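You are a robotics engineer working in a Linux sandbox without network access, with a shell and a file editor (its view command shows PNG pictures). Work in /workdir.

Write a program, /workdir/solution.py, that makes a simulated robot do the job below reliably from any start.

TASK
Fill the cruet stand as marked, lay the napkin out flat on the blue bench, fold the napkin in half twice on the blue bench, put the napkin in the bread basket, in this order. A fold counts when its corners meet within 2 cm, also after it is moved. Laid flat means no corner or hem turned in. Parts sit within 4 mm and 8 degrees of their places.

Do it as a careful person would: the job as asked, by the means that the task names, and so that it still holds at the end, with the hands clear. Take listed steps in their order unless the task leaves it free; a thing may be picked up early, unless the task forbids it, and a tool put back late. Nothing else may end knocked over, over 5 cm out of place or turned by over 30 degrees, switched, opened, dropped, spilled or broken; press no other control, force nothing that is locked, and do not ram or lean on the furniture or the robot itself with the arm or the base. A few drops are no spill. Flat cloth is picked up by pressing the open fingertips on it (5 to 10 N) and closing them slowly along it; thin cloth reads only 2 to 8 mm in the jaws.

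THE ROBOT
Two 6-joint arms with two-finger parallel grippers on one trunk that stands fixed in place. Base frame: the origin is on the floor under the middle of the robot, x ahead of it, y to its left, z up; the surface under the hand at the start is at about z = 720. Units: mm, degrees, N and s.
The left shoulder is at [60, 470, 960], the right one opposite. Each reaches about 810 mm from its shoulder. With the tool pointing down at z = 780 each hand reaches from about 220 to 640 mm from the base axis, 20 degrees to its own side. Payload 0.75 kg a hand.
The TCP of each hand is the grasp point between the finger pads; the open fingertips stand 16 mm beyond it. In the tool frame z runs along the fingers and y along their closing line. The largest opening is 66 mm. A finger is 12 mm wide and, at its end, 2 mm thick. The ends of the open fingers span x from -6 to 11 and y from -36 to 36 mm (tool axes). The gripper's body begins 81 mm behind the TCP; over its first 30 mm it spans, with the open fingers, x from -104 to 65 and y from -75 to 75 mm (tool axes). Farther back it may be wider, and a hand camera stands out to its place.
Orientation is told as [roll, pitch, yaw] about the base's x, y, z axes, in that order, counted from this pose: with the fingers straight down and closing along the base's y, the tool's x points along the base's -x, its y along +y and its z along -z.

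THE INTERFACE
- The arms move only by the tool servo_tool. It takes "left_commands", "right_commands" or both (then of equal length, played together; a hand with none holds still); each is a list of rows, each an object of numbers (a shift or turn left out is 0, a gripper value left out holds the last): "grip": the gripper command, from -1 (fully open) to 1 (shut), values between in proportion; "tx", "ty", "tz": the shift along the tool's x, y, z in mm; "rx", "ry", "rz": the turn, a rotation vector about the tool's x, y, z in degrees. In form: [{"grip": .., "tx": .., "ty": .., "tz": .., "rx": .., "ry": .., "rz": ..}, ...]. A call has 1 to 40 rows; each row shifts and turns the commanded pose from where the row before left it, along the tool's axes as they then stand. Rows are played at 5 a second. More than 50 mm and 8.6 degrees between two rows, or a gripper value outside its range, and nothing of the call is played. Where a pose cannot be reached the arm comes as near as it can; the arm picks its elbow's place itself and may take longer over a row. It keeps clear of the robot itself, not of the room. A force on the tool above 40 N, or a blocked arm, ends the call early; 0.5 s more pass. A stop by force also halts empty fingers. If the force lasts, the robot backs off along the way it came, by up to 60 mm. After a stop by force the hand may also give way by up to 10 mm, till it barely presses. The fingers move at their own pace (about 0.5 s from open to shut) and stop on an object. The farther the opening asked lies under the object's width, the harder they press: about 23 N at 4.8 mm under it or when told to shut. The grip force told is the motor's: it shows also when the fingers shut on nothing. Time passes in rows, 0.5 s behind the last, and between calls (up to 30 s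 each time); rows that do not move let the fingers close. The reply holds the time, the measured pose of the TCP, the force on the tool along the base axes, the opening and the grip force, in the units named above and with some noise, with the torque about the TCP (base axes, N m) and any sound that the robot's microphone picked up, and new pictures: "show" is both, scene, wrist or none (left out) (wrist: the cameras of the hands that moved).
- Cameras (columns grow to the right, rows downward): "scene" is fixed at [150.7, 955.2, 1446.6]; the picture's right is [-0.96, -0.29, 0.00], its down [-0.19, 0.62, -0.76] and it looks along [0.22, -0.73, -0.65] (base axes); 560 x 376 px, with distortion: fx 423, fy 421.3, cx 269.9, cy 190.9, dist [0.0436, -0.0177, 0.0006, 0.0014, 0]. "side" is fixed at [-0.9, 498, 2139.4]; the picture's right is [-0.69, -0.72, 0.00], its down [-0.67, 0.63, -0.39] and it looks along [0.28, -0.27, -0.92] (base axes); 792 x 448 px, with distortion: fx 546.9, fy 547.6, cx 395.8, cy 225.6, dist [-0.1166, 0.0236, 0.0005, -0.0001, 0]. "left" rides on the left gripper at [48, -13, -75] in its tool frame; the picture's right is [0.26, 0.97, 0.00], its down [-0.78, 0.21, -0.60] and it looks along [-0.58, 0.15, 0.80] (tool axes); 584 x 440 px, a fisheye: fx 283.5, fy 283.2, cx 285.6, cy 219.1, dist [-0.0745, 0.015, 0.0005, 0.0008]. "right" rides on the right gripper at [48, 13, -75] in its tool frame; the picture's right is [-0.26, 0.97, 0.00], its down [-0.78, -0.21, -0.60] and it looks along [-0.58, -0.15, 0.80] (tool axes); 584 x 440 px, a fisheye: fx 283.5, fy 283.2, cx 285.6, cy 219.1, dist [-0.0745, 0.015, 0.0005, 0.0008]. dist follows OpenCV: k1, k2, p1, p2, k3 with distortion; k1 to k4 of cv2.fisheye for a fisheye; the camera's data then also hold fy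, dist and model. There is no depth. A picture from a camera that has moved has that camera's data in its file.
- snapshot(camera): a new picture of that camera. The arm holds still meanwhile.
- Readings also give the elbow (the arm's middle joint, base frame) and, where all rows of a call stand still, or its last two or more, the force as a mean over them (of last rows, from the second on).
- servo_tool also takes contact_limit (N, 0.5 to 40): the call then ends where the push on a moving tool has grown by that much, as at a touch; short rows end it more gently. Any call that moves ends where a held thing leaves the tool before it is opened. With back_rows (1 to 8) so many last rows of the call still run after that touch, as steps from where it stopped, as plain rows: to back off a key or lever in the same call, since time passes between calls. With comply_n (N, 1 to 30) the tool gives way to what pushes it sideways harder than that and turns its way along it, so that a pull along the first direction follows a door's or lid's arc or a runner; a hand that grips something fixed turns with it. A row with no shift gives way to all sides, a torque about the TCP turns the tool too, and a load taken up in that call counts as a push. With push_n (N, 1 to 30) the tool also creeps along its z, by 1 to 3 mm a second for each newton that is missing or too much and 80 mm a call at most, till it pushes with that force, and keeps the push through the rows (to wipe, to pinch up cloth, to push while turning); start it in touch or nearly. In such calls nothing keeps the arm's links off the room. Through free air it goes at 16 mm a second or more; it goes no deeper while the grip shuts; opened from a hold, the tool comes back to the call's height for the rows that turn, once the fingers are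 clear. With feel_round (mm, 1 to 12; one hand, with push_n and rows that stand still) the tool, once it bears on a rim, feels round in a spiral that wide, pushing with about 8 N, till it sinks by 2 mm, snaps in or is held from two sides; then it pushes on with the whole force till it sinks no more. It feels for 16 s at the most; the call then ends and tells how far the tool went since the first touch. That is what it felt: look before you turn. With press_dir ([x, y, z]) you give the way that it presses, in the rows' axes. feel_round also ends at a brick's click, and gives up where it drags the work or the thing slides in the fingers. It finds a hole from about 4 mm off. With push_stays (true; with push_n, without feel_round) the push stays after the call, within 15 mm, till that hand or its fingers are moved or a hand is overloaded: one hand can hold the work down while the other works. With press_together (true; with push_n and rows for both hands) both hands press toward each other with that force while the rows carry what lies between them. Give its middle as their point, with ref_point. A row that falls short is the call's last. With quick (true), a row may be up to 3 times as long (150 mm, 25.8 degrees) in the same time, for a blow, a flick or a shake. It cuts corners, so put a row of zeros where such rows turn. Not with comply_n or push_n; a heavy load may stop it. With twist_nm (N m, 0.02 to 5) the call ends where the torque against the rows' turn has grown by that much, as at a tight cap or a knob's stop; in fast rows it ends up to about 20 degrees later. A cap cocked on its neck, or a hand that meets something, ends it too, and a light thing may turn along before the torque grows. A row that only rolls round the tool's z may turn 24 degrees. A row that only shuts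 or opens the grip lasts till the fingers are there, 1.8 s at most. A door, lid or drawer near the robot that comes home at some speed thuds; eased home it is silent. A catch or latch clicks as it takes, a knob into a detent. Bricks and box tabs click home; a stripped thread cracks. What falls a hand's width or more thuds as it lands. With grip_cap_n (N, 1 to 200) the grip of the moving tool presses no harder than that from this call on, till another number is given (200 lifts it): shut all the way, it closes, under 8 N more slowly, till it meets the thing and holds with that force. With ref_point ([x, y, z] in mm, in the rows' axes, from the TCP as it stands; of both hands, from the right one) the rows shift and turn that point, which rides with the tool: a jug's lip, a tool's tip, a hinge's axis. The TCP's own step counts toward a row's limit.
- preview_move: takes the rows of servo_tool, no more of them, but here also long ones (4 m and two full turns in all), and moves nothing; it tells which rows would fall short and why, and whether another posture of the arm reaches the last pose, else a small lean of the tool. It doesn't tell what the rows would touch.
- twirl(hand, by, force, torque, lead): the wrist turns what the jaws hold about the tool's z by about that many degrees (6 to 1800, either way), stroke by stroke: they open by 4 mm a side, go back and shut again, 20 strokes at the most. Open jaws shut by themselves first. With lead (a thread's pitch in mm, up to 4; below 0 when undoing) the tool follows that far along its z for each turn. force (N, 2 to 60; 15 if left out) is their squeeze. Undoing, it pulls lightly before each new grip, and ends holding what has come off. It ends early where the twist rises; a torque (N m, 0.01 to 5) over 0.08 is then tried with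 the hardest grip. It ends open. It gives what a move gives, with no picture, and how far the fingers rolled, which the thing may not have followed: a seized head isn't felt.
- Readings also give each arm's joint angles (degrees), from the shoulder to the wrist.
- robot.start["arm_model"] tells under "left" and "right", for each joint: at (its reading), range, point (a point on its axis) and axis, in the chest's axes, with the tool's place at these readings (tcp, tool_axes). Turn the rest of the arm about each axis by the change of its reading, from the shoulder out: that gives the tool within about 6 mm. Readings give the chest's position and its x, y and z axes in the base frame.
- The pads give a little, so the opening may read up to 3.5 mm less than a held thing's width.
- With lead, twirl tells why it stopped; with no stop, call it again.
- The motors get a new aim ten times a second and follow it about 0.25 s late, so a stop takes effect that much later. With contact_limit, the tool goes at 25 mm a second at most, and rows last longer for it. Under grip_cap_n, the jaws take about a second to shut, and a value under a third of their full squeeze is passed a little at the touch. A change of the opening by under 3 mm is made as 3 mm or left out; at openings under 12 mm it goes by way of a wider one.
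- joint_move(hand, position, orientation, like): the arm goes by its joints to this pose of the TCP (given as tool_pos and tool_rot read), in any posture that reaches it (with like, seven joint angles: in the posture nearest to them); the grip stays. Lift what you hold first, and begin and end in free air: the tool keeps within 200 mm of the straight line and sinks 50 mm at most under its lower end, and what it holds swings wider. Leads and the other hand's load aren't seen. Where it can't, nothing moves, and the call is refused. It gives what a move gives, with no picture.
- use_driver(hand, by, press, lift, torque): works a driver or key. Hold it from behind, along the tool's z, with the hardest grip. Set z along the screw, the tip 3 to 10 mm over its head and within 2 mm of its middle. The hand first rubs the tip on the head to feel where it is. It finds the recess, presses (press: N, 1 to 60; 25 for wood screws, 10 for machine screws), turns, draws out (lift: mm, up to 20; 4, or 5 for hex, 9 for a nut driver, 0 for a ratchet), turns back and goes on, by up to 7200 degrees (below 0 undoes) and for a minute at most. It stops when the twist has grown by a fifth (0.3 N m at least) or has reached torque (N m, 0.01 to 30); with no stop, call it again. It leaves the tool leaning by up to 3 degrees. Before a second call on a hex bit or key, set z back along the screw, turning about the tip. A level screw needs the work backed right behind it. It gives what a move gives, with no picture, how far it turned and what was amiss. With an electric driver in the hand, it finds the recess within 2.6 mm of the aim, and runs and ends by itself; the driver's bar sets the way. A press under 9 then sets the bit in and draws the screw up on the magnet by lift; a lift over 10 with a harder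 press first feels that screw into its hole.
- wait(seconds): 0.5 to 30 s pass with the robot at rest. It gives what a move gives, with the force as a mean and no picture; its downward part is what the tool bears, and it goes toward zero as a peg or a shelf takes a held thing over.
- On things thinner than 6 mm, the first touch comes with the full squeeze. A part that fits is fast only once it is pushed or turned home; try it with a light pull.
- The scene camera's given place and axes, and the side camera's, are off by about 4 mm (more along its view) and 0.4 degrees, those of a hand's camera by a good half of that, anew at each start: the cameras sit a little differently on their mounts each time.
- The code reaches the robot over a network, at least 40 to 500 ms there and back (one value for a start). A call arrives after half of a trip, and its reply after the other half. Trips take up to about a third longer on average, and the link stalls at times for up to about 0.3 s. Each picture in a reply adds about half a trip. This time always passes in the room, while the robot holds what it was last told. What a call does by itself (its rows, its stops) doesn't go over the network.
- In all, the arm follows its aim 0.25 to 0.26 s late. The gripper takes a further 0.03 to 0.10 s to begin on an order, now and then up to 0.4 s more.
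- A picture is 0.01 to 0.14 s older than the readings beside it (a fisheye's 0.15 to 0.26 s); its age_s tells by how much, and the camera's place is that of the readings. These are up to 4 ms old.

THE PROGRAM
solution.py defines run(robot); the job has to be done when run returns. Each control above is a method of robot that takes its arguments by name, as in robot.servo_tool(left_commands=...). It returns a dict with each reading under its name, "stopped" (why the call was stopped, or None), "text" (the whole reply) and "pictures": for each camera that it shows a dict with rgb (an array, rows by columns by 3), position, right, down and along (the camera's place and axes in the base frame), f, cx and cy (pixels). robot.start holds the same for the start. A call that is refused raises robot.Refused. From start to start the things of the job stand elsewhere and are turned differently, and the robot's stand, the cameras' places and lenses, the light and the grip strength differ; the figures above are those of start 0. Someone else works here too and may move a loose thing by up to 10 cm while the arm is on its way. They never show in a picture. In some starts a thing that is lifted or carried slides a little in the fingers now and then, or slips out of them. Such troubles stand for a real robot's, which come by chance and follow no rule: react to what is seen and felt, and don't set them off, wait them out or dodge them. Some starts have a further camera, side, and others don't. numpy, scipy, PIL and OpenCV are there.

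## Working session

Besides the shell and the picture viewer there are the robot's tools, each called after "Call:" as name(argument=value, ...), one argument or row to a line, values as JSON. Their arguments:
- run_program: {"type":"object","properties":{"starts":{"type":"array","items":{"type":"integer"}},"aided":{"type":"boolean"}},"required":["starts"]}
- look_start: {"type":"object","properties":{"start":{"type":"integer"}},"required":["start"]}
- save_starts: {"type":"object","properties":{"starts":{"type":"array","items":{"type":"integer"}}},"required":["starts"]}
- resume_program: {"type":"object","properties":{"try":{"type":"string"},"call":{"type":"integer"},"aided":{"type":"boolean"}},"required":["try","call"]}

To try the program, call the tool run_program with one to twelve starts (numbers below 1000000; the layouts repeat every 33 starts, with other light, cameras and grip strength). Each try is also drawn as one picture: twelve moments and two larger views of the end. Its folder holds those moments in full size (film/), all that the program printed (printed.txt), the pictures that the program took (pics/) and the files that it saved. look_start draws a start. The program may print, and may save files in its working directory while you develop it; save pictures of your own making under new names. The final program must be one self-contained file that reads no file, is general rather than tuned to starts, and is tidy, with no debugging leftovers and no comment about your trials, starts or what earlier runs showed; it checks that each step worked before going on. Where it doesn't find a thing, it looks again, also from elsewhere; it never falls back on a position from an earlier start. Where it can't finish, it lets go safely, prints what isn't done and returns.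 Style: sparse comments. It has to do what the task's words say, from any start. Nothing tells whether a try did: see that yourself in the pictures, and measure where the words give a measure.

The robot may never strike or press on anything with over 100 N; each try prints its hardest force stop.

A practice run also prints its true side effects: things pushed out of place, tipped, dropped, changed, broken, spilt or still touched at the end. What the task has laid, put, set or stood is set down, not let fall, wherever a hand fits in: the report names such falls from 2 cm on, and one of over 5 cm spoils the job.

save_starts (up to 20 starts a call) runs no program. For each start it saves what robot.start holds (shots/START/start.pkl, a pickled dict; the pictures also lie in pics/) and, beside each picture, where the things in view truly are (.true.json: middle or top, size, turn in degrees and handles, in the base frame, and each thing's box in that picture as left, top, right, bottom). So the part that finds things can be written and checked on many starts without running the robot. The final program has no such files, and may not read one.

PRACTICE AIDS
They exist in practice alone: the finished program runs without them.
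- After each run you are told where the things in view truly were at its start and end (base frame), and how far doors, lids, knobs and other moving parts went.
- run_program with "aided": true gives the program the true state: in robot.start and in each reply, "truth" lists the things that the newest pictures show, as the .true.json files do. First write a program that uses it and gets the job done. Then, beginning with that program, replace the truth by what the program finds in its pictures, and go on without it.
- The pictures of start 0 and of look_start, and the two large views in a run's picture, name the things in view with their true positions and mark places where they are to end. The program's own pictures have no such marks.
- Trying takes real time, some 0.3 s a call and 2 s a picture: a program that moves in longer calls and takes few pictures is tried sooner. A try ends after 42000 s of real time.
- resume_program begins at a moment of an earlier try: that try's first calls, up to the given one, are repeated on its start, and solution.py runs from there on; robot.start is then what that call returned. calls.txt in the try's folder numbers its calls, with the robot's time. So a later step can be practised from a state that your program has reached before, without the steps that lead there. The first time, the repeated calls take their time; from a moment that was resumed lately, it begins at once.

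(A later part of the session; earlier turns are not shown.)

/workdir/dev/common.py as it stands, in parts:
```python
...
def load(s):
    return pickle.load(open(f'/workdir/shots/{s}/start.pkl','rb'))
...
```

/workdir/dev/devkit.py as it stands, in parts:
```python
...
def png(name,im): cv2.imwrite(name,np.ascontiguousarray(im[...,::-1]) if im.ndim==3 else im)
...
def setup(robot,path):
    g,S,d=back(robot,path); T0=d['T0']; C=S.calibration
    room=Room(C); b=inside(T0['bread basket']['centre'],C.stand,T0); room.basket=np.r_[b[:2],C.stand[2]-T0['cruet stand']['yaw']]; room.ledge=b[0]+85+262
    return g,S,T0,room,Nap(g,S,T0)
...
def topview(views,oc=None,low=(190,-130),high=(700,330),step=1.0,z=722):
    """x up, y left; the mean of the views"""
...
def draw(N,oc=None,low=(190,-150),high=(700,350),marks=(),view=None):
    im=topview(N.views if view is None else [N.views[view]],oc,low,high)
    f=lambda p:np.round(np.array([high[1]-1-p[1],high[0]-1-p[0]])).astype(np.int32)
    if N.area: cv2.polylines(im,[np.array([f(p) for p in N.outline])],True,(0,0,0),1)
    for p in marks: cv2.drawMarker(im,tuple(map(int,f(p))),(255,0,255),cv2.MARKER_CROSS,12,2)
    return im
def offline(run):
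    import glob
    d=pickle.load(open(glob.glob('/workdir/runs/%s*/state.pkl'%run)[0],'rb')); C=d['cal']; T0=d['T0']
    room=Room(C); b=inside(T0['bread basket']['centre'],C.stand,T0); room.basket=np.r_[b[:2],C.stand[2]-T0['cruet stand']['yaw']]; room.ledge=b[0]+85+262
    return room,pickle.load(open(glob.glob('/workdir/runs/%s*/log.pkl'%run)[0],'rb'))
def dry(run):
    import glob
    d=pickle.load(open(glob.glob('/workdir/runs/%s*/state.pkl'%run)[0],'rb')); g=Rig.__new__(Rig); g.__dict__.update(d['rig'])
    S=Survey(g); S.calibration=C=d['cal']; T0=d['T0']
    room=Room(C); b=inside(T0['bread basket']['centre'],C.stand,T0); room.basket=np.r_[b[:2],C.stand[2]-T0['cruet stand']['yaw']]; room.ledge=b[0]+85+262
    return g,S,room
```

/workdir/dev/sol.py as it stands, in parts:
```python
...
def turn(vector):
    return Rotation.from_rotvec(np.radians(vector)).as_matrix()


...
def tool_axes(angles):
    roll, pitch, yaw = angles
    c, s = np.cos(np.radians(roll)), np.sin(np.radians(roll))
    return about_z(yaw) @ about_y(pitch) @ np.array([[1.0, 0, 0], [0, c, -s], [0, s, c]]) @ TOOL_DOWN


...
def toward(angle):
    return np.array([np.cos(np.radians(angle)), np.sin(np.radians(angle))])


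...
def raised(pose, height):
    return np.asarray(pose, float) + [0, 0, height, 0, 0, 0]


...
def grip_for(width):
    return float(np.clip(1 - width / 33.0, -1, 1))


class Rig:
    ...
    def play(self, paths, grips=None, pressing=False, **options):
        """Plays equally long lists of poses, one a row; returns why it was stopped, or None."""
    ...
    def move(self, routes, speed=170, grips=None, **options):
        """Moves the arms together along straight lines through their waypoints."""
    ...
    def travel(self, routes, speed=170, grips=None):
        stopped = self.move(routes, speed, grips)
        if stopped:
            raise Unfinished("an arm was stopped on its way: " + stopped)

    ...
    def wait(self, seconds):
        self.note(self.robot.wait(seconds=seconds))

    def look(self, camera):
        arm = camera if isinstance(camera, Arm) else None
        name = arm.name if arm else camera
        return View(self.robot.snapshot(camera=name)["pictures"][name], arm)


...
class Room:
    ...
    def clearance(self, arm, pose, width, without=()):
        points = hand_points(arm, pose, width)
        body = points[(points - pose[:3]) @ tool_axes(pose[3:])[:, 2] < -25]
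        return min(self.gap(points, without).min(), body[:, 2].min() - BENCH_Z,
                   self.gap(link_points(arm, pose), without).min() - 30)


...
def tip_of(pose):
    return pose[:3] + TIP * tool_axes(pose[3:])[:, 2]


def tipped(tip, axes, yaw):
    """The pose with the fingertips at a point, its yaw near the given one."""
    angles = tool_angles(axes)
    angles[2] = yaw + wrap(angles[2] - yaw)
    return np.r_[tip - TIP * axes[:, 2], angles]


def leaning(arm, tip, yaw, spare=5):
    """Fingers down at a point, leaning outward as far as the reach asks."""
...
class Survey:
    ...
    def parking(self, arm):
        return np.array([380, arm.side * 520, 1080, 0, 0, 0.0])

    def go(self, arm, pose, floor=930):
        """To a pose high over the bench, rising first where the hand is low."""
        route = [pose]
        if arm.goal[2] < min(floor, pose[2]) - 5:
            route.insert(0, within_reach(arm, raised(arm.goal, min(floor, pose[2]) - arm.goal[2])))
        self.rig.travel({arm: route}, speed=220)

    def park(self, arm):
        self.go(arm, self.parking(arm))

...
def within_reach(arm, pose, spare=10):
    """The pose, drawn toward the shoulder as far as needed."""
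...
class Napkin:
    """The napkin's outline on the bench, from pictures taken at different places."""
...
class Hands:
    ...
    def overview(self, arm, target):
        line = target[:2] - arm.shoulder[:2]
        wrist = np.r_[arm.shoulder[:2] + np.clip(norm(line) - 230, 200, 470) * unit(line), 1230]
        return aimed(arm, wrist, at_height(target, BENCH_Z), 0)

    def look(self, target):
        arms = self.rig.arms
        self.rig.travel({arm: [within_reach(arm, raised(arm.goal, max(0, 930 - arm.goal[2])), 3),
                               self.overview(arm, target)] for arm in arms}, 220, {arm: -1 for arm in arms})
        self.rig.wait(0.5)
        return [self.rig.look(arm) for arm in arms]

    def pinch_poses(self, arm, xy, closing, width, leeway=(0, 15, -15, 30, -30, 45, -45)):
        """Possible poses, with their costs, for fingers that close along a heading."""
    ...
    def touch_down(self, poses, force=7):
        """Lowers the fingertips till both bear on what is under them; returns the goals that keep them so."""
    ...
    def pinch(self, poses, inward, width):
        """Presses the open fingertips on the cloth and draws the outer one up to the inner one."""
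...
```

```bash
cd /workdir/dev; cat parts/70_cloth.py devkit.py common.py build.sh last.sh
```

```text
# ---------------------------------------------------------------- handling the napkin

class Hands:
    def __init__(self, rig, survey, room):
        self.rig, self.survey, self.room = rig, survey, room
        self.shots = []
        self.floor = {arm: BENCH_Z + 5 for arm in rig.arms}

    def overview(self, arm, target):
        line = target[:2] - arm.shoulder[:2]
        wrist = np.r_[arm.shoulder[:2] + np.clip(norm(line) - 230, 200, 470) * unit(line), 1230]
        return aimed(arm, wrist, at_height(target, BENCH_Z), 0)

    def look(self, target):
        arms = self.rig.arms
        self.rig.travel({arm: [within_reach(arm, raised(arm.goal, max(0, 930 - arm.goal[2])), 3),
                               self.overview(arm, target)] for arm in arms}, 220, {arm: -1 for arm in arms})
        self.rig.wait(0.5)
        return [self.rig.look(arm) for arm in arms]

    def pinch_poses(self, arm, xy, closing, width, leeway=(0, 15, -15, 30, -30, 45, -45)):
        """Possible poses, with their costs, for fingers that close along a heading."""
        radial = heading(xy - arm.shoulder[:2])
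        found = []
        for off, flip in itertools.product(leeway, (0, 180)):
            yaw = radial + wrap(closing - 90 + off + flip - radial)
            outward = -1 if abs(yaw - radial) < 90 else 1
            for tilt in (0, 8, 16, 24, 30, 36, 42):
                pose = tipped(at_height(xy, self.floor[arm]), tool_axes([0, outward * tilt, yaw]), yaw)
                if in_reach(arm, pose, 4) and self.room.clearance(arm, pose, width) > 8:
                    found.append((abs(off) + 0.7 * tilt + 0.1 * abs(yaw - radial), pose))
                    break
        return sorted(found, key=lambda entry: entry[0])

    def touch_down(self, poses, force=7):
        """Lowers the fingertips till both bear on what is under them; returns the goals that keep them so."""
        pushes = {arm: arm.give(-force * UP) for arm in poses}
        goals = {arm: pose + pushes[arm] for arm, pose in poses.items()}
        for _ in range(6):
            self.rig.move({arm: [goal] for arm, goal in goals.items()}, 40, pressing=True)
            done = True
            for arm, pose in poses.items():
                now = arm.pose()
                held, roll = now[2] - goals[arm][2], pose[3] - now[3]
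                if held < -0.6 * pushes[arm][2]:
                    goals[arm][2], done = now[2] + pushes[arm][2], False
                if abs(roll) > 0.2:
                    goals[arm][3], done = goals[arm][3] + roll, False
            if done:
                break
        return goals

    def pinch(self, poses, inward, width):
        """Presses the open fingertips on the cloth and draws the outer one up to the inner one."""
        rig = self.rig
        rig.travel({arm: [raised(pose, 12)] for arm, pose in poses.items()}, 90, {arm: grip_for(width) for arm in poses})
        rig.settle(list(poses), 2.5, 2)
        goals = self.touch_down(poses)
        done = np.r_[np.linspace(0, 1, int(width / 4.5) + 1)[1:], 1, 1]
        paths = {}
        for arm, goal in goals.items():
            closing = tool_axes(goal[3:])[:, 1]
            paths[arm] = goal + done[:, None] * np.r_[closing * np.sign(closing[:2] @ inward[arm]) * width / 2, 0, 0, 0]
        rig.play(paths, {arm: arm.grip + done * (1 - arm.grip) for arm in poses}, pressing=True)
        for arm in poses:
            print(arm.name, poses[arm], tip_of(arm.pose()) - tip_of(poses[arm]), arm.width, arm.force)
        rig.play({arm: [raised(arm.pose(), rise) for rise in (-2, 1, 1, 1, 3)] for arm in poses}, pressing=True)
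        print([(arm.width, tip_of(arm.pose())[2].round(1)) for arm in poses])

    def pair(self, middle, across, span, height, yaws):
        """Poses for both hands, with the fingertips on a level line."""
        return [leaning(arm, np.r_[middle + arm.side * span / 2 * toward(across), BENCH_Z + height], yaw)
                for arm, yaw in zip(self.rig.arms, yaws)]

    def lay_points(self, way):
        return ((570, 320), (268, 12)) if way < 0 else ((215, 310), (505, 12))

    def pair_poses(self, points, closings, width, way):
        arms = self.rig.arms
        options = [self.pinch_poses(arm, xy, closing, width)[:8] for arm, xy, closing in zip(arms, points, closings)]
        held = points + width / 2 * np.array([toward(closing) for closing in closings])
        span, across = norm(held[0] - held[1]) - 10, heading(held[0] - held[1])
        start = np.r_[held.mean(0), across, 70]
        end = np.array([400, self.middle, across + wrap(90 - across), 340])
        for (_, a), (_, b) in sorted(itertools.product(*options), key=lambda pair: pair[0][0] + pair[1][0]):
            turns = np.array([wrap(-arm.side * (90 + 45 * way) - closing) for arm, closing in zip(arms, closings)])
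            yaws = np.array([a[5], b[5]])
            route = [self.pair(at[:2], at[2], span, at[3], yaws + f * turns)
                     for f, at in zip(np.linspace(0, 1, 5), np.linspace(start, end, 5))]
            later = [self.pair([x, self.middle], 90, span, z, yaws + turns) for x, z in self.lay_points(way)]
            if all(between_hands(arms, poses, width) > 10 and all(map(in_reach, arms, poses, (3, 3)))
                   and min(map(self.room.clearance, arms, poses, (4, 4))) > 4 for poses in [(a, b)] + route + later):
                return (a, b), yaws + turns, span, route
        raise Unfinished("no plan")

    def carry(self, route, speed=150, **options):
        return self.rig.move(dict(zip(self.rig.arms, zip(*route))), speed, **options)

    def cycle(self, points, closings, way, width=45):
        """closings: headings from the corners into the cloth; way: 1 to lay it away from the robot."""
        rig, arms = self.rig, self.rig.arms
        poses, yaws, span, route = self.pair_poses(np.array(points, float), closings, width, way)
        poses = dict(zip(arms, poses))
        rig.travel({arm: [within_reach(arm, raised(pose, 180), 4), raised(pose, 60)] for arm, pose in poses.items()}, 220)
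        self.pinch(poses, {arm: toward(closing) for arm, closing in zip(arms, closings)}, width)
        print(self.carry(route[:1], 90), [arm.width for arm in arms])
        if min(arm.width for arm in arms) < 1.2:
            raise Unfinished("miss")
        print(self.carry(route[1:]))
        for want in np.arange(span + 10, 310, 10):
            st = self.carry([self.pair([400, self.middle], 90, want, 340, yaws)], 60, pressing=True)
            got = norm(tip_of(arms[0].pose()) - tip_of(arms[1].pose()))
            print(round(want), round(want - got, 1), end="; ")
            if st or want - got > 5:
                print(st)
                break
        span = norm(tip_of(arms[0].pose()) - tip_of(arms[1].pose()))
        print("span", span, [arm.force for arm in arms], [arm.width for arm in arms])
        self.shots += [rig.look("side")]
        start, end = (self.pair([x, self.middle], 90, span - 4, z, yaws) for x, z in self.lay_points(way))
        print(self.carry([start]))
        rig.wait(0.7)
        self.shots += [rig.look("scene")]
        print(self.carry([end], 120))
        self.shots += [rig.look(arm) for arm in arms]
        self.release(arms)

    def release(self, arms):
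        rig = self.rig
        goals = self.touch_down({arm: raised(arm.goal, self.floor[arm] - tip_of(arm.goal)[2]) for arm in arms}, 4)
        rig.play({arm: [goal] * 8 for arm, goal in goals.items()},
                 {arm: np.linspace(1, grip_for(48), 8) for arm in arms}, pressing=True)
        rig.travel({arm: [within_reach(arm, raised(arm.pose(), 70), 3)] for arm in arms})

    def stroke(self, strokes, force=4):
        """Draws the cloth along the bench under shut fingertips; strokes: {arm: (from, to)}."""
        rig, routes = self.rig, {}
        for arm, ends in strokes.items():
            yaw = heading(np.mean(ends, 0) - arm.shoulder[:2])
            routes[arm] = [leaning(arm, at_height(xy, self.floor[arm]), yaw) for xy in np.linspace(*ends, 4)]
        rig.travel({arm: [within_reach(arm, raised(route[0], 130), 4), raised(route[0], 14)] for arm, route in routes.items()},
                   200, {arm: grip_for(6) for arm in routes})
        rig.settle(list(routes), 3, 2)
        goals = self.touch_down({arm: route[0] for arm, route in routes.items()}, force)
        rig.move({arm: [pose + goals[arm] - route[0] for pose in route[1:]] for arm, route in routes.items()}, 60, pressing=True)
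        print("stroke", [(tip_of(arm.pose()), arm.force) for arm in routes])
        rig.travel({arm: [within_reach(arm, raised(arm.pose(), 70), 3)] for arm in routes})

    def halve(self, points, across, way, end, splay=0, width=45, length=160):
        """Pinches a ridge between two points, lifts it till both halves hang, and lays them down behind it."""
        rig, arms = self.rig, self.rig.arms
        line = heading(points[0] - points[1])
        poses = {}
        for arm, xy in zip(arms, points):
            poses[arm] = self.ridge_pose(arm, xy, line, splay, width)
        print(between_hands(arms, list(poses.values()), width), [self.room.clearance(a, p, width) for a, p in poses.items()])
        rig.travel({arm: [within_reach(arm, raised(pose, 180) + np.r_[arm.side * 40 * toward(line), 0, 0, 0, 0], 4), raised(pose, 60)] for arm, pose in poses.items()}, 220)
        self.pinch(poses, {arm: np.zeros(2) for arm in arms}, width)
        middle, span = points.mean(0), norm(points[0] - points[1])
        ahead = way * toward(across - 90)
        steps = [(middle, line, 60), (middle, line, length + 10)]
        steps += [(middle + f * (end - (length + 30) * ahead - middle), line + f * (across - line), length + 10) for f in (0.25, 0.5, 0.75, 1)]
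        steps += [(end - 35 * ahead, across, 22), (end, across, 11)]
        route = [[self.holding(arm, np.r_[m + arm.side * span / 2 * toward(a), BENCH_Z + h], poses[arm], a - line) for arm in arms]
                 for m, a, h in steps]
        for p in route:
            print([round(a.posture(q)[1]) for a, q in zip(arms, p)], [round(self.room.clearance(a, q, 4)) for a, q in zip(arms, p)], round(between_hands(arms, p, 4)), end="; ")
        print(self.carry(route[:2], 80), [arm.width for arm in arms])
        print(self.carry(route[2:6], 120))
        rig.wait(0.5)
        self.shots += [rig.look("scene")]
        print(self.carry(route[6:], 100))
        self.shots += [rig.look(arm) for arm in arms]
        rig.set_grip({arm: grip_for(22) for arm in arms}, 2)
        rig.travel({arm: [arm.goal + np.r_[25 * ahead, 4, 0, 0, 0], arm.goal + np.r_[25 * ahead, 60, 0, 0, 0]] for arm in arms}, 80)

    def ridge_pose(self, arm, xy, line, splay, width):
        yaw = line - (180 if splay and arm.side < 0 else 0)
        for tilt in range(splay, 45, 4):
            pose = tipped(at_height(xy, self.floor[arm]), turn(np.r_[arm.side * tilt * toward(line + 90), 0]) @ tool_axes([0, 0, yaw]), yaw)
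            if in_reach(arm, pose, 4):
                return pose

    def holding(self, arm, tip, pose, spin, spare=4):
        """The pinching pose, spun and moved, and leaning outward as far as the reach asks."""
        outward = unit(np.r_[tip[:2] - arm.shoulder[:2], 0])
        for tilt in range(0, 60, 3):
            moved = tipped(tip, turn(tilt * np.cross(outward, UP)) @ about_z(spin) @ tool_axes(pose[3:]), pose[5] + spin)
            if in_reach(arm, moved, spare):
                break
        return moved
import pickle, numpy as np, cv2, copy
import sol
from sol import *
np.set_printoptions(suppress=True,linewidth=200,precision=1)
def T(r): return {t['name']+('_top' if 'top' in t else ''):t for t in r.get('truth',[])}
def save(name,obj): pickle.dump(obj,open(name,'wb'))
def png(name,im): cv2.imwrite(name,np.ascontiguousarray(im[...,::-1]) if im.ndim==3 else im)
def inside(P,stand,Tr):
    t=Tr['cruet stand']; P=np.array(P,float)
    return (P-[*t['centre'][:2],0])@about_z(stand[2]-t['yaw']).T+[*stand[:2],0]
LOG=[]
def watch(g,limit=8):
    play=g.play
    def p(paths,grips=None,pressing=False,**k):
        st=play(paths,grips,pressing,**k)
        for a,path in paths.items():
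            e=a.pose()-path[-1]; LOG.append((a.name,len(path),st,pressing or bool(k),e))
            if not st and not k and not pressing and (norm(e[:3])>limit or norm(e[3:])>5): print('OFF',a.name,g.reply['time_s'],path[-1],e,round(a.posture(path[-1])[1]))
        return st
    g.play=p
def strip(g):
    g.robot=None; g.__dict__.pop('play',None); g.__dict__.pop('look',None); g.reply=None
def keep(g,S,name='state.pkl',**more):
    """state for resume_program"""
    d=dict(g.__dict__); 
    for k in ('robot','play','look','reply'): d.pop(k,None)
    sg=S.calibration.sightings
    for s,_ in sg: s.view.rgb=s.view.rgb[:1,:1]
    save(name,dict(rig=d,cal=S.calibration,**more))
def back(robot,path,cls=None):
    d=pickle.load(open(path if '/' in path[:1] else '/workdir/runs/%s/state.pkl'%path,'rb'))
    g=Rig.__new__(Rig); g.__dict__.update(d['rig']); g.robot=robot
    S=(cls or Survey)(g); S.calibration=d['cal']; g.wait(0.5); watch(g)
    for a in g.arms:
        if not hasattr(a,'command'): a.assume(a.__dict__.pop('drag'))
    return g,S,d
def tru(g):
    """all truth via a fixed camera"""
    out={}
    for c in g.fixed: out.update(T(g.robot.snapshot(camera=c)))
    return out
class Nap:
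    def __init__(s,g,S,T0): s.g,s.S,s.T0=g,S,T0
    def __call__(s,tag=None):
        t=T(s.g.robot.snapshot(camera='side' if 'side' in s.g.fixed else 'scene')).get('napkin') or tru(s.g).get('napkin')
        if not t: print(tag,'not in view'); return None
        oc=inside(t['own_corners'],s.S.calibration.stand,s.T0); s.t=t
        if tag: print(tag,oc.round().astype(int).tolist(),t['lies_open'],t['top_z'],{k:v for k,v in t.items() if k not in('box','centre','corners','lies_open','name','own_corners','top_z')} or '')
        return oc
def setup(robot,path):
    g,S,d=back(robot,path); T0=d['T0']; C=S.calibration
    room=Room(C); b=inside(T0['bread basket']['centre'],C.stand,T0); room.basket=np.r_[b[:2],C.stand[2]-T0['cruet stand']['yaw']]; room.ledge=b[0]+85+262
    return g,S,T0,room,Nap(g,S,T0)
def orth(v,grid,z=722):
    px=v.project(at_height(grid.points,z)); return sample(v.rgb,px), sample(blind(v),px,1)==0
def topview(views,oc=None,low=(190,-130),high=(700,330),step=1.0,z=722):
    """x up, y left; the mean of the views"""
    grid=Grid(low,high,step); acc=0; w=1e-6
    for v in views:
        im,ok=orth(v,grid,z); acc=acc+im*ok[...,None].astype(float); w=w+ok
    im=(acc/w[...,None]).astype(np.uint8)
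    f=lambda p:tuple(int(round(k)) for k in (np.array(grid.shape)-1-grid.cell(np.array(p,float)))[::-1])
    im=np.ascontiguousarray(im[::-1,::-1])
    for x in range(200,701,100): cv2.putText(im,str(x),(0,f([x,0])[1]+4),0,.4,(255,255,0),1)
    for y in range(-300,401,100): cv2.putText(im,str(y),(f([0,y])[0]-10,10),0,.4,(255,255,0),1)
    for x in range(200,701,50):
        for y in range(-300,401,50): cv2.circle(im,f([x,y]),1,(255,255,0),-1)
    if oc is not None:
        for k,p in enumerate(oc): cv2.circle(im,f(p),3,(0,255,0),1); cv2.putText(im,str(k),f(p),0,.5,(0,255,0),1)
    return im
def draw(N,oc=None,low=(190,-150),high=(700,350),marks=(),view=None):
    im=topview(N.views if view is None else [N.views[view]],oc,low,high)
    f=lambda p:np.round(np.array([high[1]-1-p[1],high[0]-1-p[0]])).astype(np.int32)
    if N.area: cv2.polylines(im,[np.array([f(p) for p in N.outline])],True,(0,0,0),1)
    for p in marks: cv2.drawMarker(im,tuple(map(int,f(p))),(255,0,255),cv2.MARKER_CROSS,12,2)
    return im
def offline(run):
    import glob
    d=pickle.load(open(glob.glob('/workdir/runs/%s*/state.pkl'%run)[0],'rb')); C=d['cal']; T0=d['T0']
    room=Room(C); b=inside(T0['bread basket']['centre'],C.stand,T0); room.basket=np.r_[b[:2],C.stand[2]-T0['cruet stand']['yaw']]; room.ledge=b[0]+85+262
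    return room,pickle.load(open(glob.glob('/workdir/runs/%s*/log.pkl'%run)[0],'rb'))
def dry(run):
    import glob
    d=pickle.load(open(glob.glob('/workdir/runs/%s*/state.pkl'%run)[0],'rb')); g=Rig.__new__(Rig); g.__dict__.update(d['rig'])
    S=Survey(g); S.calibration=C=d['cal']; T0=d['T0']
    room=Room(C); b=inside(T0['bread basket']['centre'],C.stand,T0); room.basket=np.r_[b[:2],C.stand[2]-T0['cruet stand']['yaw']]; room.ledge=b[0]+85+262
    return g,S,room
import pickle, json, numpy as np, cv2, os, glob
def load(s):
    return pickle.load(open(f'/workdir/shots/{s}/start.pkl','rb'))
def truth(s):
    d={}
    for c in ['scene','side','left','right']:
        f=f'/workdir/shots/{s}/pics/000_{c}.true.json'
        if os.path.exists(f):
            for t in json.load(open(f))['things']:
                k=t['name']+('_top' if 'top' in t else '')
                d.setdefault(k,t)
    return d
def sheet(ims,cols,name,scale=1):
    h=max(i.shape[0] for i in ims); w=max(i.shape[1] for i in ims)
    rows=(len(ims)+cols-1)//cols
    S=np.zeros((rows*h,cols*w,3),np.uint8)
    for k,i in enumerate(ims):
        S[(k//cols)*h:(k//cols)*h+i.shape[0],(k%cols)*w:(k%cols)*w+i.shape[1]]=i
    if scale!=1: S=cv2.resize(S,None,fx=scale,fy=scale,interpolation=cv2.INTER_AREA if scale<1 else cv2.INTER_CUBIC)
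    cv2.imwrite(name,S[:,:,::-1])
def project(p,P):
    P=np.asarray(P,float)
    R=np.array([p['right'],p['down'],p['along']])
    Q=(P-p['position'])@R.T
    x,y,z=Q[...,0],Q[...,1],Q[...,2]
    k=p['dist']
    if p['model']=='fisheye':
        r=np.hypot(x,y)+1e-9; th=np.arctan2(r,z); t2=th*th
        d=th*(1+t2*(k[0]+t2*(k[1]+t2*(k[2]+t2*k[3]))))
        u,v=x/r*d,y/r*d
    else:
        a,b=x/z,y/z; r2=a*a+b*b
        s=1+r2*(k[0]+r2*(k[1]+r2*k[4]))
        u=a*s+2*k[2]*a*b+k[3]*(r2+2*a*a); v=b*s+k[2]*(r2+2*b*b)+2*k[3]*a*b
    return np.stack([p['f']*u+p['cx'],p['fy']*v+p['cy']],-1)
def ortho(p,c,yaw,half,z,res):
    n=int(2*half/res)
    g=(np.arange(n)-n/2+.5)*res
    U,V=np.meshgrid(g,-g)
    cy,sy=np.cos(np.radians(yaw)),np.sin(np.radians(yaw))
    P=np.stack([c[0]+cy*U-sy*V,c[1]+sy*U+cy*V,np.full_like(U,z)],-1)
    uv=project(p,P).astype(np.float32)
    return cv2.remap(p['rgb'],uv[...,0],uv[...,1],cv2.INTER_CUBIC)
def layout(s):
    t=truth(s%33)
    if s%33+33<40: t={**truth(s%33+33),**t}
    if 'blue bench_top' in t: b=t['blue bench_top']['top'][:2]
    elif 'bread basket' in t: b=list(np.array(t['bread basket']['centre'][:2])+[85,320])
    else: b=None
    return t,b
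#!/bin/sh
cd /workdir/dev; cat parts/*.py > sol.py; python3 -m py_compile sol.py
#!/bin/sh
cd /workdir; r=$(ls runs | tail -1); date +%T; echo $r; tail -1 runs/$r/calls.txt
cd dev; python3 - "$r" "${1:-3}" "${2:-1}" <<'P'
import sys,glob,cv2
from common import sheet
f=sorted(glob.glob('/workdir/runs/%s/top*.png'%sys.argv[1]))
sheet([cv2.imread(x)[...,::-1] for x in f],min(len(f),int(sys.argv[2])),'o.png',float(sys.argv[3]))
P
```

```bash
cd /workdir/dev; cat > e1.py <<'E'
from devkit import *
g,S,room=dry('041'); print(room.basket,room.ledge,S.calibration.stand)
room,log=offline('041'); N=Napkin(log['views'],room); print(log['oc'],N.area)
png('o.png',cv2.resize(draw(N,log['oc'],low=(200,-360),high=(560,180),view=1),None,fx=1.5,fy=1.5))
E
python3 e1.py; cat /workdir/runs/041*/printed.txt; python3 -c "
import json;d=json.load(open('/workdir/shots/0/pics/000_side.true.json'))
for t in d['things']:
  if t['name'] in('napkin','bread basket'): print(t)
print([k for k in d if k!='things'], d.get('note'))"
```

```text
[ 348.3 -210.6   -1.3] 695.2736993864359 [325.9 361.  -68.3]
[[411.7 -58.  728. ]
 [421.  -43.2 724. ]
 [426.  -43.3 727. ]
 [408.1 -39.9 732. ]] 27272.5
25.81483679516349 [np.float64(48.00907917731797), np.float64(45.91447713874902)]
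left [398.9 121.2 740.7   0.   12.  108.7] [2.2 0.5 3.5] 4.4 [ 2.7 -0.6 16.6]
right [438.4   4.8 740.4   0.   16.  -71.3] [1.5 3.4 1.5] 3.0 [-3.1 -2.8 10.3]
[(2.9, np.float64(729.5)), (2.9, np.float64(730.0))]
[30, 10] [103, 91] 26; [27, 13] [150, 148] 26; [33, 16] [160, 152] 26; [38, 19] [169, 154] 26; [33, 19] [180, 152] 26; [28, 20] [171, 149] 26; [27, 22] [65, 40] 26; [22, 17] [34, 33] 26; None [2.7, 2.9]
None
None
free [[412, -58, 728], [421, -43, 724], [426, -43, 727], [408, -40, 732]] 0.26 744.0 
{'name': 'napkin', 'centre': [479.0, 103.0, 743.0], 'corners': [[580.0, 41.0, 724.0], [587.0, 137.0, 721.0], [467.0, 248.0, 722.0], [402.0, 60.0, 725.0]], 'top_z': 789.0, 'own_corners': [[418.0, 142.0, 724.0], [473.0, 30.0, 730.0], [584.0, 75.0, 725.0], [467.0, 248.0, 722.0]], 'lies_open': 0.25, 'box': [340, 184, 410, 243]}
{'name': 'bread basket', 'top': [355.0, -210.0, 726.0], 'size': [224.0, 224.0], 'yaw': -90.0}
{'name': 'bread basket', 'centre': [355.0, -210.0, 735.0], 'size': [250.0, 250.0, 30.0], 'yaw': -90.0, 'tilt': 0, 'foot_top_z': [720.0, 750.0], 'box': [431, 131, 541, 233]}
['time_s'] None
```

View /workdir/dev/o.png

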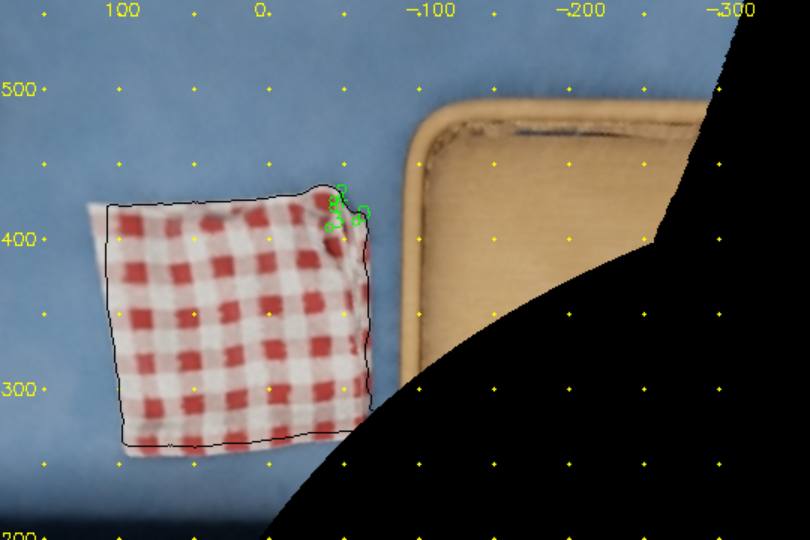

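```bash
cd /workdir; cat > solution.py <<'E'
import sys; sys.path.insert(0,'/workdir/dev')
from devkit import *
def run(robot):
    g,S,T0,room,nap=setup(robot,'041_start0'); L,R=g.arms; H=Hands(g,S,room); k=0
    S.park(L)
    xy=np.array([342,-38.]); yaw=90
    c,pose=H.pinch_poses(R,xy,0,66,(0,))[0]; print(pose)
    g.travel({R:[raised(pose,150),raised(pose,50)]},220)
    H.pinch({R:pose},{R:np.zeros(2)},66)
    up=raised(pose,42)
    g.move({R:[up]},60); g.wait(0.5); print(R.width); nap('up'); png('top0.png',g.look(R).rgb); png('top1.png',g.look('scene').rgb)
    end=leaning(R,np.array([346,-285,767.]),pose[5]); print(end,room.clearance(R,raised(end,-35),66))
    g.move({R:[end]},80); g.wait(0.5); print(R.width); nap('over')
    H.floor[R]+=6
    goals=H.touch_down({R:raised(end,H.floor[R]-767)},4)
    g.play({R:[goals[R]]*8},{R:np.linspace(1,grip_for(60),8)},pressing=True)
    g.travel({R:[raised(R.pose(),70)]})
    S.go(R,H.overview(R,room.basket)); g.wait(0.5); v=g.look(R); oc=nap('free')
    png('top2.png',topview([v],oc,(190,-400),(560,0),z=730)); png('top3.png',g.look('scene').rgb)
E
```

```text
(no output)
```

Call:
resume_program(
  try="041_start0",
  call=288,
  aided=true,
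)

```text
start 0: the program ran to its end; ended at 440 s after 26 calls; force stops 0; side effects: none; picture: runs/042_start0/film.png
truly, at the start (base frame, mm): cruet stand middle [320.0, 361.0, 798.0], turned -67.0 degrees; oil flask middle [430.0, 620.0, 783.0], turned -153.0 degrees; vinegar flask middle [584.0, 507.0, 783.0], turned 114.0 degrees; salt shaker middle [603.0, 321.0, 752.0], turned -137.0 degrees; pepper shaker middle [499.0, 333.0, 752.0], turned 139.0 degrees; toothpick pot middle [489.0, 464.0, 753.0], turned 77.0 degrees; napkin middle [479.0, 103.0, 743.0], its own corners [[418.0, 142.0, 724.0], [473.0, 30.0, 730.0], [584.0, 75.0, 725.0], [467.0, 248.0, 722.0]], 25% lying open; blue bench top [440.0, 110.0, 720.0], turned -90.0 degrees; bread basket top [355.0, -210.0, 726.0], turned -90.0 degrees; bread basket middle [355.0, -210.0, 735.0], turned -90.0 degrees
truly, at the end (base frame, mm): cruet stand middle [320.0, 361.0, 798.0], turned -67.0 degrees; oil flask middle [430.0, 620.0, 783.0], turned -153.0 degrees; vinegar flask middle [584.0, 507.0, 783.0], turned 114.0 degrees; salt shaker middle [603.0, 321.0, 752.0], turned -137.0 degrees; pepper shaker middle [499.0, 333.0, 752.0], turned 139.0 degrees; toothpick pot middle [489.0, 464.0, 753.0], turned 77.0 degrees; napkin middle [340.0, -218.0, 738.0], its own corners [[379.0, -169.0, 727.0], [406.0, -267.0, 726.0], [430.0, -284.0, 727.0], [412.0, -281.0, 729.0]], 22% lying open; blue bench top [440.0, 110.0, 720.0], turned -90.0 degrees; bread basket top [355.0, -227.0, 726.0], turned -89.0 degrees; bread basket middle [355.0, -227.0, 735.0], turned -89.0 degrees
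[342. -38. 741.   0.   0.  90.]
right [342. -38. 741.   0.   0.  90.] [3.3 0.9 3.2] 15.0 [-0.3  0.3  4. ]
[(5.1, np.float64(728.8))]
4.9
up [[381, -72, 727], [389, -58, 721], [391, -61, 724], [368, -49, 743]] 0.21 783.0 
[ 346. -285.  783.    0.    0.   90.] 18.088391602862174
3.4
over [[375, -160, 727], [379, -269, 726], [394, -293, 727], [372, -286, 739]] 0.18 792.0 
free [[373, -170, 727], [398, -269, 726], [422, -286, 727], [404, -283, 729]] 0.22 761.0
```

```bash
cd /workdir; dev/last.sh 2 0.9
```

```text
18:17:49
042_start0
314 440.0 s snapshot
```

View /workdir/dev/o.png

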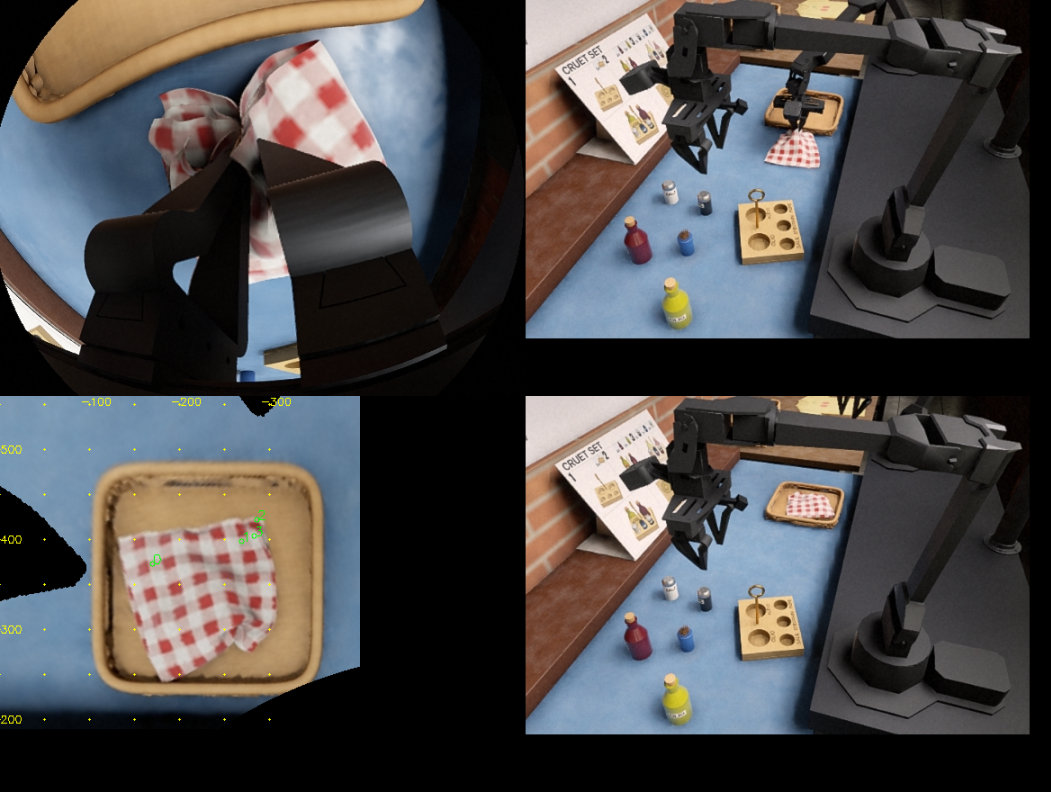

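```bash
cd /workdir; cat > solution.py <<'E'
import sys; sys.path.insert(0,'/workdir/dev')
from devkit import *
def run(robot):
    g,S,T0,room,nap=setup(robot,'041_start0'); L,R=g.arms; H=Hands(g,S,room); k=0
    S.park(L)
    d=toward(135); xy=np.array([420,-54.])+52*d
    c,pose=H.pinch_poses(R,xy,135,66,(0,))[0]; print(pose)
    g.travel({R:[raised(pose,150),raised(pose,50)]},220)
    H.pinch({R:pose},{R:d},66)
    at=lambda xy,h:leaning(R,np.r_[xy,720+h],pose[5])
    here=xy+33*d; b=room.basket[:2]
    g.move({R:[at(here,25)]},60); g.wait(0.5); print(R.width); nap('up'); png('top0.png',g.look(R).rgb)
    g.move({R:[at(here+70*d,120),at(here+90*d,215)]},100); g.wait(0.5); print(R.width); nap('high');
    g.move({R:[at(b+90*d,215)]},130); g.wait(1); png('top1.png',g.look('scene').rgb)
    g.move({R:[at(b+90*d,170),at(b-10*d,60),at(b-42*d,22)]},90); g.wait(0.5); print(R.width); nap('over')
    H.floor[R]+=6
    goals=H.touch_down({R:at(b-42*d,11)},4)
    f=np.linspace(0,1,11)[1:]
    g.play({R:[goals[R]+np.r_[-x*30*d,0,0,0,0] for x in f]},{R:1+f*(grip_for(60)-1)},pressing=True)
    g.travel({R:[raised(R.pose(),70)]})
    S.go(R,H.overview(R,room.basket)); g.wait(0.5); v=g.look(R); oc=nap('free')
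    png('top2.png',topview([v],oc,(190,-400),(560,0),z=730)); png('top3.png',g.look('scene').rgb)
E
```

```text
(no output)
```

Call:
resume_program(
  try="041_start0",
  call=288,
  aided=true,
)

```text
start 0: the program ran to its end; ended at 443 s after 29 calls; force stops 0; side effects: none; picture: runs/043_start0/film.png
truly, at the start (base frame, mm): cruet stand middle [320.0, 361.0, 798.0], turned -67.0 degrees; oil flask middle [430.0, 620.0, 783.0], turned -153.0 degrees; vinegar flask middle [584.0, 507.0, 783.0], turned 114.0 degrees; salt shaker middle [603.0, 321.0, 752.0], turned -137.0 degrees; pepper shaker middle [499.0, 333.0, 752.0], turned 139.0 degrees; toothpick pot middle [489.0, 464.0, 753.0], turned 77.0 degrees; napkin middle [479.0, 103.0, 743.0], its own corners [[418.0, 142.0, 724.0], [473.0, 30.0, 730.0], [584.0, 75.0, 725.0], [467.0, 248.0, 722.0]], 25% lying open; blue bench top [440.0, 110.0, 720.0], turned -90.0 degrees; bread basket top [355.0, -210.0, 726.0], turned -90.0 degrees; bread basket middle [355.0, -210.0, 735.0], turned -90.0 degrees
truly, at the end (base frame, mm): cruet stand middle [320.0, 361.0, 798.0], turned -67.0 degrees; oil flask middle [430.0, 620.0, 783.0], turned -153.0 degrees; vinegar flask middle [584.0, 507.0, 783.0], turned 114.0 degrees; salt shaker middle [603.0, 321.0, 752.0], turned -137.0 degrees; pepper shaker middle [499.0, 333.0, 752.0], turned 139.0 degrees; toothpick pot middle [489.0, 464.0, 753.0], turned 77.0 degrees; napkin middle [351.0, -202.0, 738.0], its own corners [[382.0, -234.0, 726.0], [385.0, -232.0, 726.0], [435.0, -261.0, 727.0], [416.0, -269.0, 728.0]], 23% lying open; blue bench top [440.0, 110.0, 720.0], turned -90.0 degrees; bread basket top [355.0, -210.0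, 726.0], turned -90.0 degrees; bread basket middle [355.0, -210.0, 735.0], turned -90.0 degrees
[383.2 -17.2 741.    0.    0.   45. ]
right [383.2 -17.2 741.    0.    0.   45. ] [-17.5  23.8   2.6] 5.7 [ -3.2 -10.    7.9]
[(4.9, np.float64(731.6))]
4.6
up [[398, -28, 721], [399, -8, 721], [392, 0, 725], [366, 8, 734]] 0.22 770.0 
2.7
high [[351, -13, 721], [320, 81, 886], [321, 80, 901], [300, 71, 923]] 0.15 959.0 
2.7
over [[374, -231, 726], [377, -229, 726], [404, -238, 727], [382, -238, 731]] 0.2 767.0 
free [[375, -235, 726], [378, -233, 726], [427, -263, 727], [408, -271, 728]] 0.23 766.0
```

```bash
cd /workdir; cat > solution.py <<'E'
import sys; sys.path.insert(0,'/workdir/dev')
from devkit import *
def run(robot):
    g,S,T0,room,nap=setup(robot,'041_start0'); L,R=g.arms; H=Hands(g,S,room); k=0
    S.park(L)
    d=toward(-43); xy=np.array([258,98.])+38*d
    for c,pose in H.pinch_poses(R,xy,-43,45,(0,)): print(pose)
    c,pose=H.pinch_poses(R,xy,-43,45,(0,))[0]
    g.travel({R:[within_reach(R,raised(pose,150)),raised(pose,50)]},220)
    H.pinch({R:pose},{R:d},45)
    at=lambda xy,h,spin=0:leaning(R,np.r_[xy,720+h],pose[5]+spin)
    here=xy+22*d; b=room.basket[:2]
    g.move({R:[at(here,25)]},60); g.wait(0.5); print(R.width); nap('up'); 
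    g.move({R:[at(here+70*d,120),at(here+110*d,215)]},100); g.wait(0.5); print(R.width); nap('high');png('top0.png',g.look('scene').rgb)
    e=toward(225); sp=88
    g.move({R:[at(b-230*e,215,sp)]},130); g.wait(1); nap('spun')
    g.move({R:[at(b-170*e,170,sp),at(b-30*e,150,sp)]},90); g.wait(0.5); nap('mid'); png('top1.png',g.look('scene').rgb)
    g.move({R:[at(b+40*e,70,sp),at(b+62*e,22,sp)]},70); g.wait(0.5); print(R.width); nap('over')
    H.floor[R]+=6
    goals=H.touch_down({R:at(b+62*e,11,sp)},4)
    f=np.linspace(0,1,11)[1:]
    g.play({R:[goals[R]+np.r_[x*22*e,0,0,0,0] for x in f]},{R:1+f*(grip_for(45)-1)},pressing=True)
    g.travel({R:[raised(R.pose(),70)]})
    S.go(R,H.overview(R,room.basket)); g.wait(0.5); v=g.look(R); oc=nap('free')
    png('top2.png',topview([v],oc,(190,-400),(560,0),z=730)); png('top3.png',g.look('scene').rgb)
E
```

```text
(no output)
```

Call:
resume_program(
  try="041_start0",
  call=288,
  aided=true,
)

```text
start 0: the program ran to its end; ended at 449 s after 33 calls; force stops 0; side effects: none; picture: runs/044_start0/film.png
truly, at the start (base frame, mm): cruet stand middle [320.0, 361.0, 798.0], turned -67.0 degrees; oil flask middle [430.0, 620.0, 783.0], turned -153.0 degrees; vinegar flask middle [584.0, 507.0, 783.0], turned 114.0 degrees; salt shaker middle [603.0, 321.0, 752.0], turned -137.0 degrees; pepper shaker middle [499.0, 333.0, 752.0], turned 139.0 degrees; toothpick pot middle [489.0, 464.0, 753.0], turned 77.0 degrees; napkin middle [479.0, 103.0, 743.0], its own corners [[418.0, 142.0, 724.0], [473.0, 30.0, 730.0], [584.0, 75.0, 725.0], [467.0, 248.0, 722.0]], 25% lying open; blue bench top [440.0, 110.0, 720.0], turned -90.0 degrees; bread basket top [355.0, -210.0, 726.0], turned -90.0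 degrees; bread basket middle [355.0, -210.0, 735.0], turned -90.0 degrees
truly, at the end (base frame, mm): cruet stand middle [320.0, 361.0, 798.0], turned -67.0 degrees; oil flask middle [430.0, 620.0, 783.0], turned -153.0 degrees; vinegar flask middle [584.0, 507.0, 783.0], turned 114.0 degrees; salt shaker middle [603.0, 321.0, 752.0], turned -137.0 degrees; pepper shaker middle [499.0, 333.0, 752.0], turned 139.0 degrees; toothpick pot middle [489.0, 464.0, 753.0], turned 77.0 degrees; napkin middle [363.0, -230.0, 734.0], its own corners [[468.0, -203.0, 753.0], [457.0, -176.0, 732.0], [432.0, -147.0, 727.0], [414.0, -169.0, 731.0]], 27% lying open; blue bench top [440.0, 110.0, 720.0], turned -90.0 degrees; bread basket top [355.0, -210.0, 726.0], turned -90.0 degrees; bread basket middle [355.0, -210.0, 735.0], turned -90.0 degrees
[284.3  70.5 740.8   0.   -8.   47. ]
right [284.3  70.5 740.8   0.   -8.   47. ] [ 13.4 -11.2   4.1] 2.7 [ 2.9 10.6  1.9]
[(2.7, np.float64(731.0))]
2.7
up [[411, -61, 727], [420, -45, 725], [424, -45, 728], [403, -41, 732]] 0.23 764.0 
2.7
high [[331, -75, 756], [347, -59, 764], [371, -49, 762], [369, -50, 790]] 0.09 952.0 
spun [[538, -118, 756], [549, -80, 764], [551, -50, 764], [553, -48, 793]] 0.1 953.0 
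mid [[496, -196, 737], [485, -161, 750], [455, -134, 727], [442, -154, 747]] 0.13 889.0 
2.3
over [[462, -213, 762], [461, -178, 746], [445, -146, 727], [425, -166, 730]] 0.25 762.0 
free [[461, -206, 753], [451, -179, 732], [427, -149, 727], [408, -171, 731]] 0.27 753.0
```

```bash
cd /workdir; dev/last.sh 2 0.9
```

```text
18:29:20
044_start0
321 449.2 s snapshot
```

View /workdir/dev/o.png

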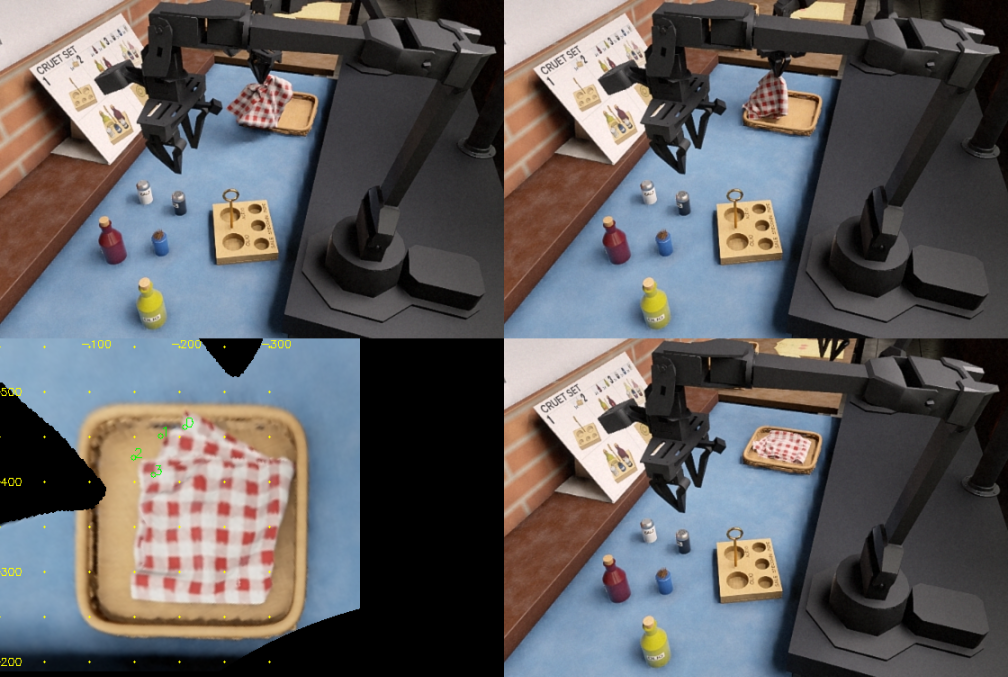

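```bash
cd /workdir; cat > solution.py <<'E'
import sys; sys.path.insert(0,'/workdir/dev')
from devkit import *
def run(robot):
    g,S,T0,room,nap=setup(robot,'041_start0'); L,R=g.arms; H=Hands(g,S,room); k=0
    # wall approach across E2
    d=toward(180); xy=np.array([403,-36.])
    c,pose=H.pinch_poses(R,xy,180,66,(0,))[0]
    pose=tipped(tip_of(pose),turn([0,2.6,0])@tool_axes(pose[3:]),pose[5]); print(pose,tool_axes(pose[3:])[:,1]*33)
    g.travel({L:[S.parking(L)],R:[raised(pose,150)]},220); g.travel({R:[raised(pose,50)]}); g.wait(.5); png('top0.png',g.look(R).rgb)
    H.pinch({R:pose},{R:d},66)
    at=lambda xy,h:leaning(R,np.r_[xy,720+h],pose[5])
    here=xy+33*d
    g.move({R:[at(here,25)]},60); g.wait(0.5); print(R.width); nap('up'); png('top1.png',g.look(R).rgb)
    g.move({R:[at(here+40*toward(135),100)]},100); g.wait(0.5); print(R.width); nap('mid');png('top2.png',g.look(R).rgb)
    g.move({R:[at(here+80*toward(135),215)]},100); g.wait(0.5); print(R.width); nap('high');png('top3.png',g.look('scene').rgb)
E
```

```text
(no output)
```

Call:
resume_program(
  try="041_start0",
  call=288,
  aided=true,
)

```text
start 0: the program ran to its end; ended at 430 s after 24 calls; force stops 0; side effects: cs napkin is still touched; picture: runs/045_start0/film.png
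truly, at the start (base frame, mm): cruet stand middle [320.0, 361.0, 798.0], turned -67.0 degrees; oil flask middle [430.0, 620.0, 783.0], turned -153.0 degrees; vinegar flask middle [584.0, 507.0, 783.0], turned 114.0 degrees; salt shaker middle [603.0, 321.0, 752.0], turned -137.0 degrees; pepper shaker middle [499.0, 333.0, 752.0], turned 139.0 degrees; toothpick pot middle [489.0, 464.0, 753.0], turned 77.0 degrees; napkin middle [479.0, 103.0, 743.0], its own corners [[418.0, 142.0, 724.0], [473.0, 30.0, 730.0], [584.0, 75.0, 725.0], [467.0, 248.0, 722.0]], 25% lying open; blue bench top [440.0, 110.0, 720.0], turned -90.0 degrees; bread basket top [355.0, -210.0, 726.0], turned -90.0 degrees; bread basket middle [355.0, -210.0, 735.0], turned -90.0 degrees
truly, at the end (base frame, mm): cruet stand middle [320.0, 361.0, 798.0], turned -67.0 degrees; oil flask middle [430.0, 620.0, 783.0], turned -153.0 degrees; vinegar flask middle [584.0, 507.0, 783.0], turned 114.0 degrees; salt shaker middle [603.0, 321.0, 752.0], turned -137.0 degrees; pepper shaker middle [499.0, 333.0, 752.0], turned 139.0 degrees; toothpick pot middle [489.0, 464.0, 753.0], turned 77.0 degrees; napkin middle [309.0, 51.0, 865.0], its own corners [[323.0, 2.0, 927.0], [315.0, 19.0, 937.0], [315.0, 17.0, 948.0], [317.0, 31.0, 970.0]], 10% lying open; blue bench top [440.0, 110.0, 720.0], turned -90.0 degrees; bread basket middle [355.0, -210.0, 735.0], turned -90.0 degrees
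[403.7 -36.  741.    2.6   0.   90. ] [-33.    0.    1.5]
right [403.7 -36.  741.    2.6   0.   90. ] [-30.1   2.9   2.9] 6.7 [6.6 7.  2.6]
[(6.5, np.float64(731.1))]
4.2
up [[379, -52, 735], [369, -36, 745], [370, -38, 755], [371, -25, 778]] 0.23 778.0 
4.2
mid [[350, -27, 809], [339, -11, 819], [340, -14, 829], [341, 0, 851]] 0.16 851.0 
4.2
high [[321, 2, 927], [313, 19, 937], [313, 17, 948], [316, 31, 970]] 0.1 970.0
```

```bash
cd /workdir; dev/last.sh 2 0.9
```

```text
18:39:08
045_start0
312 430.2 s snapshot
```

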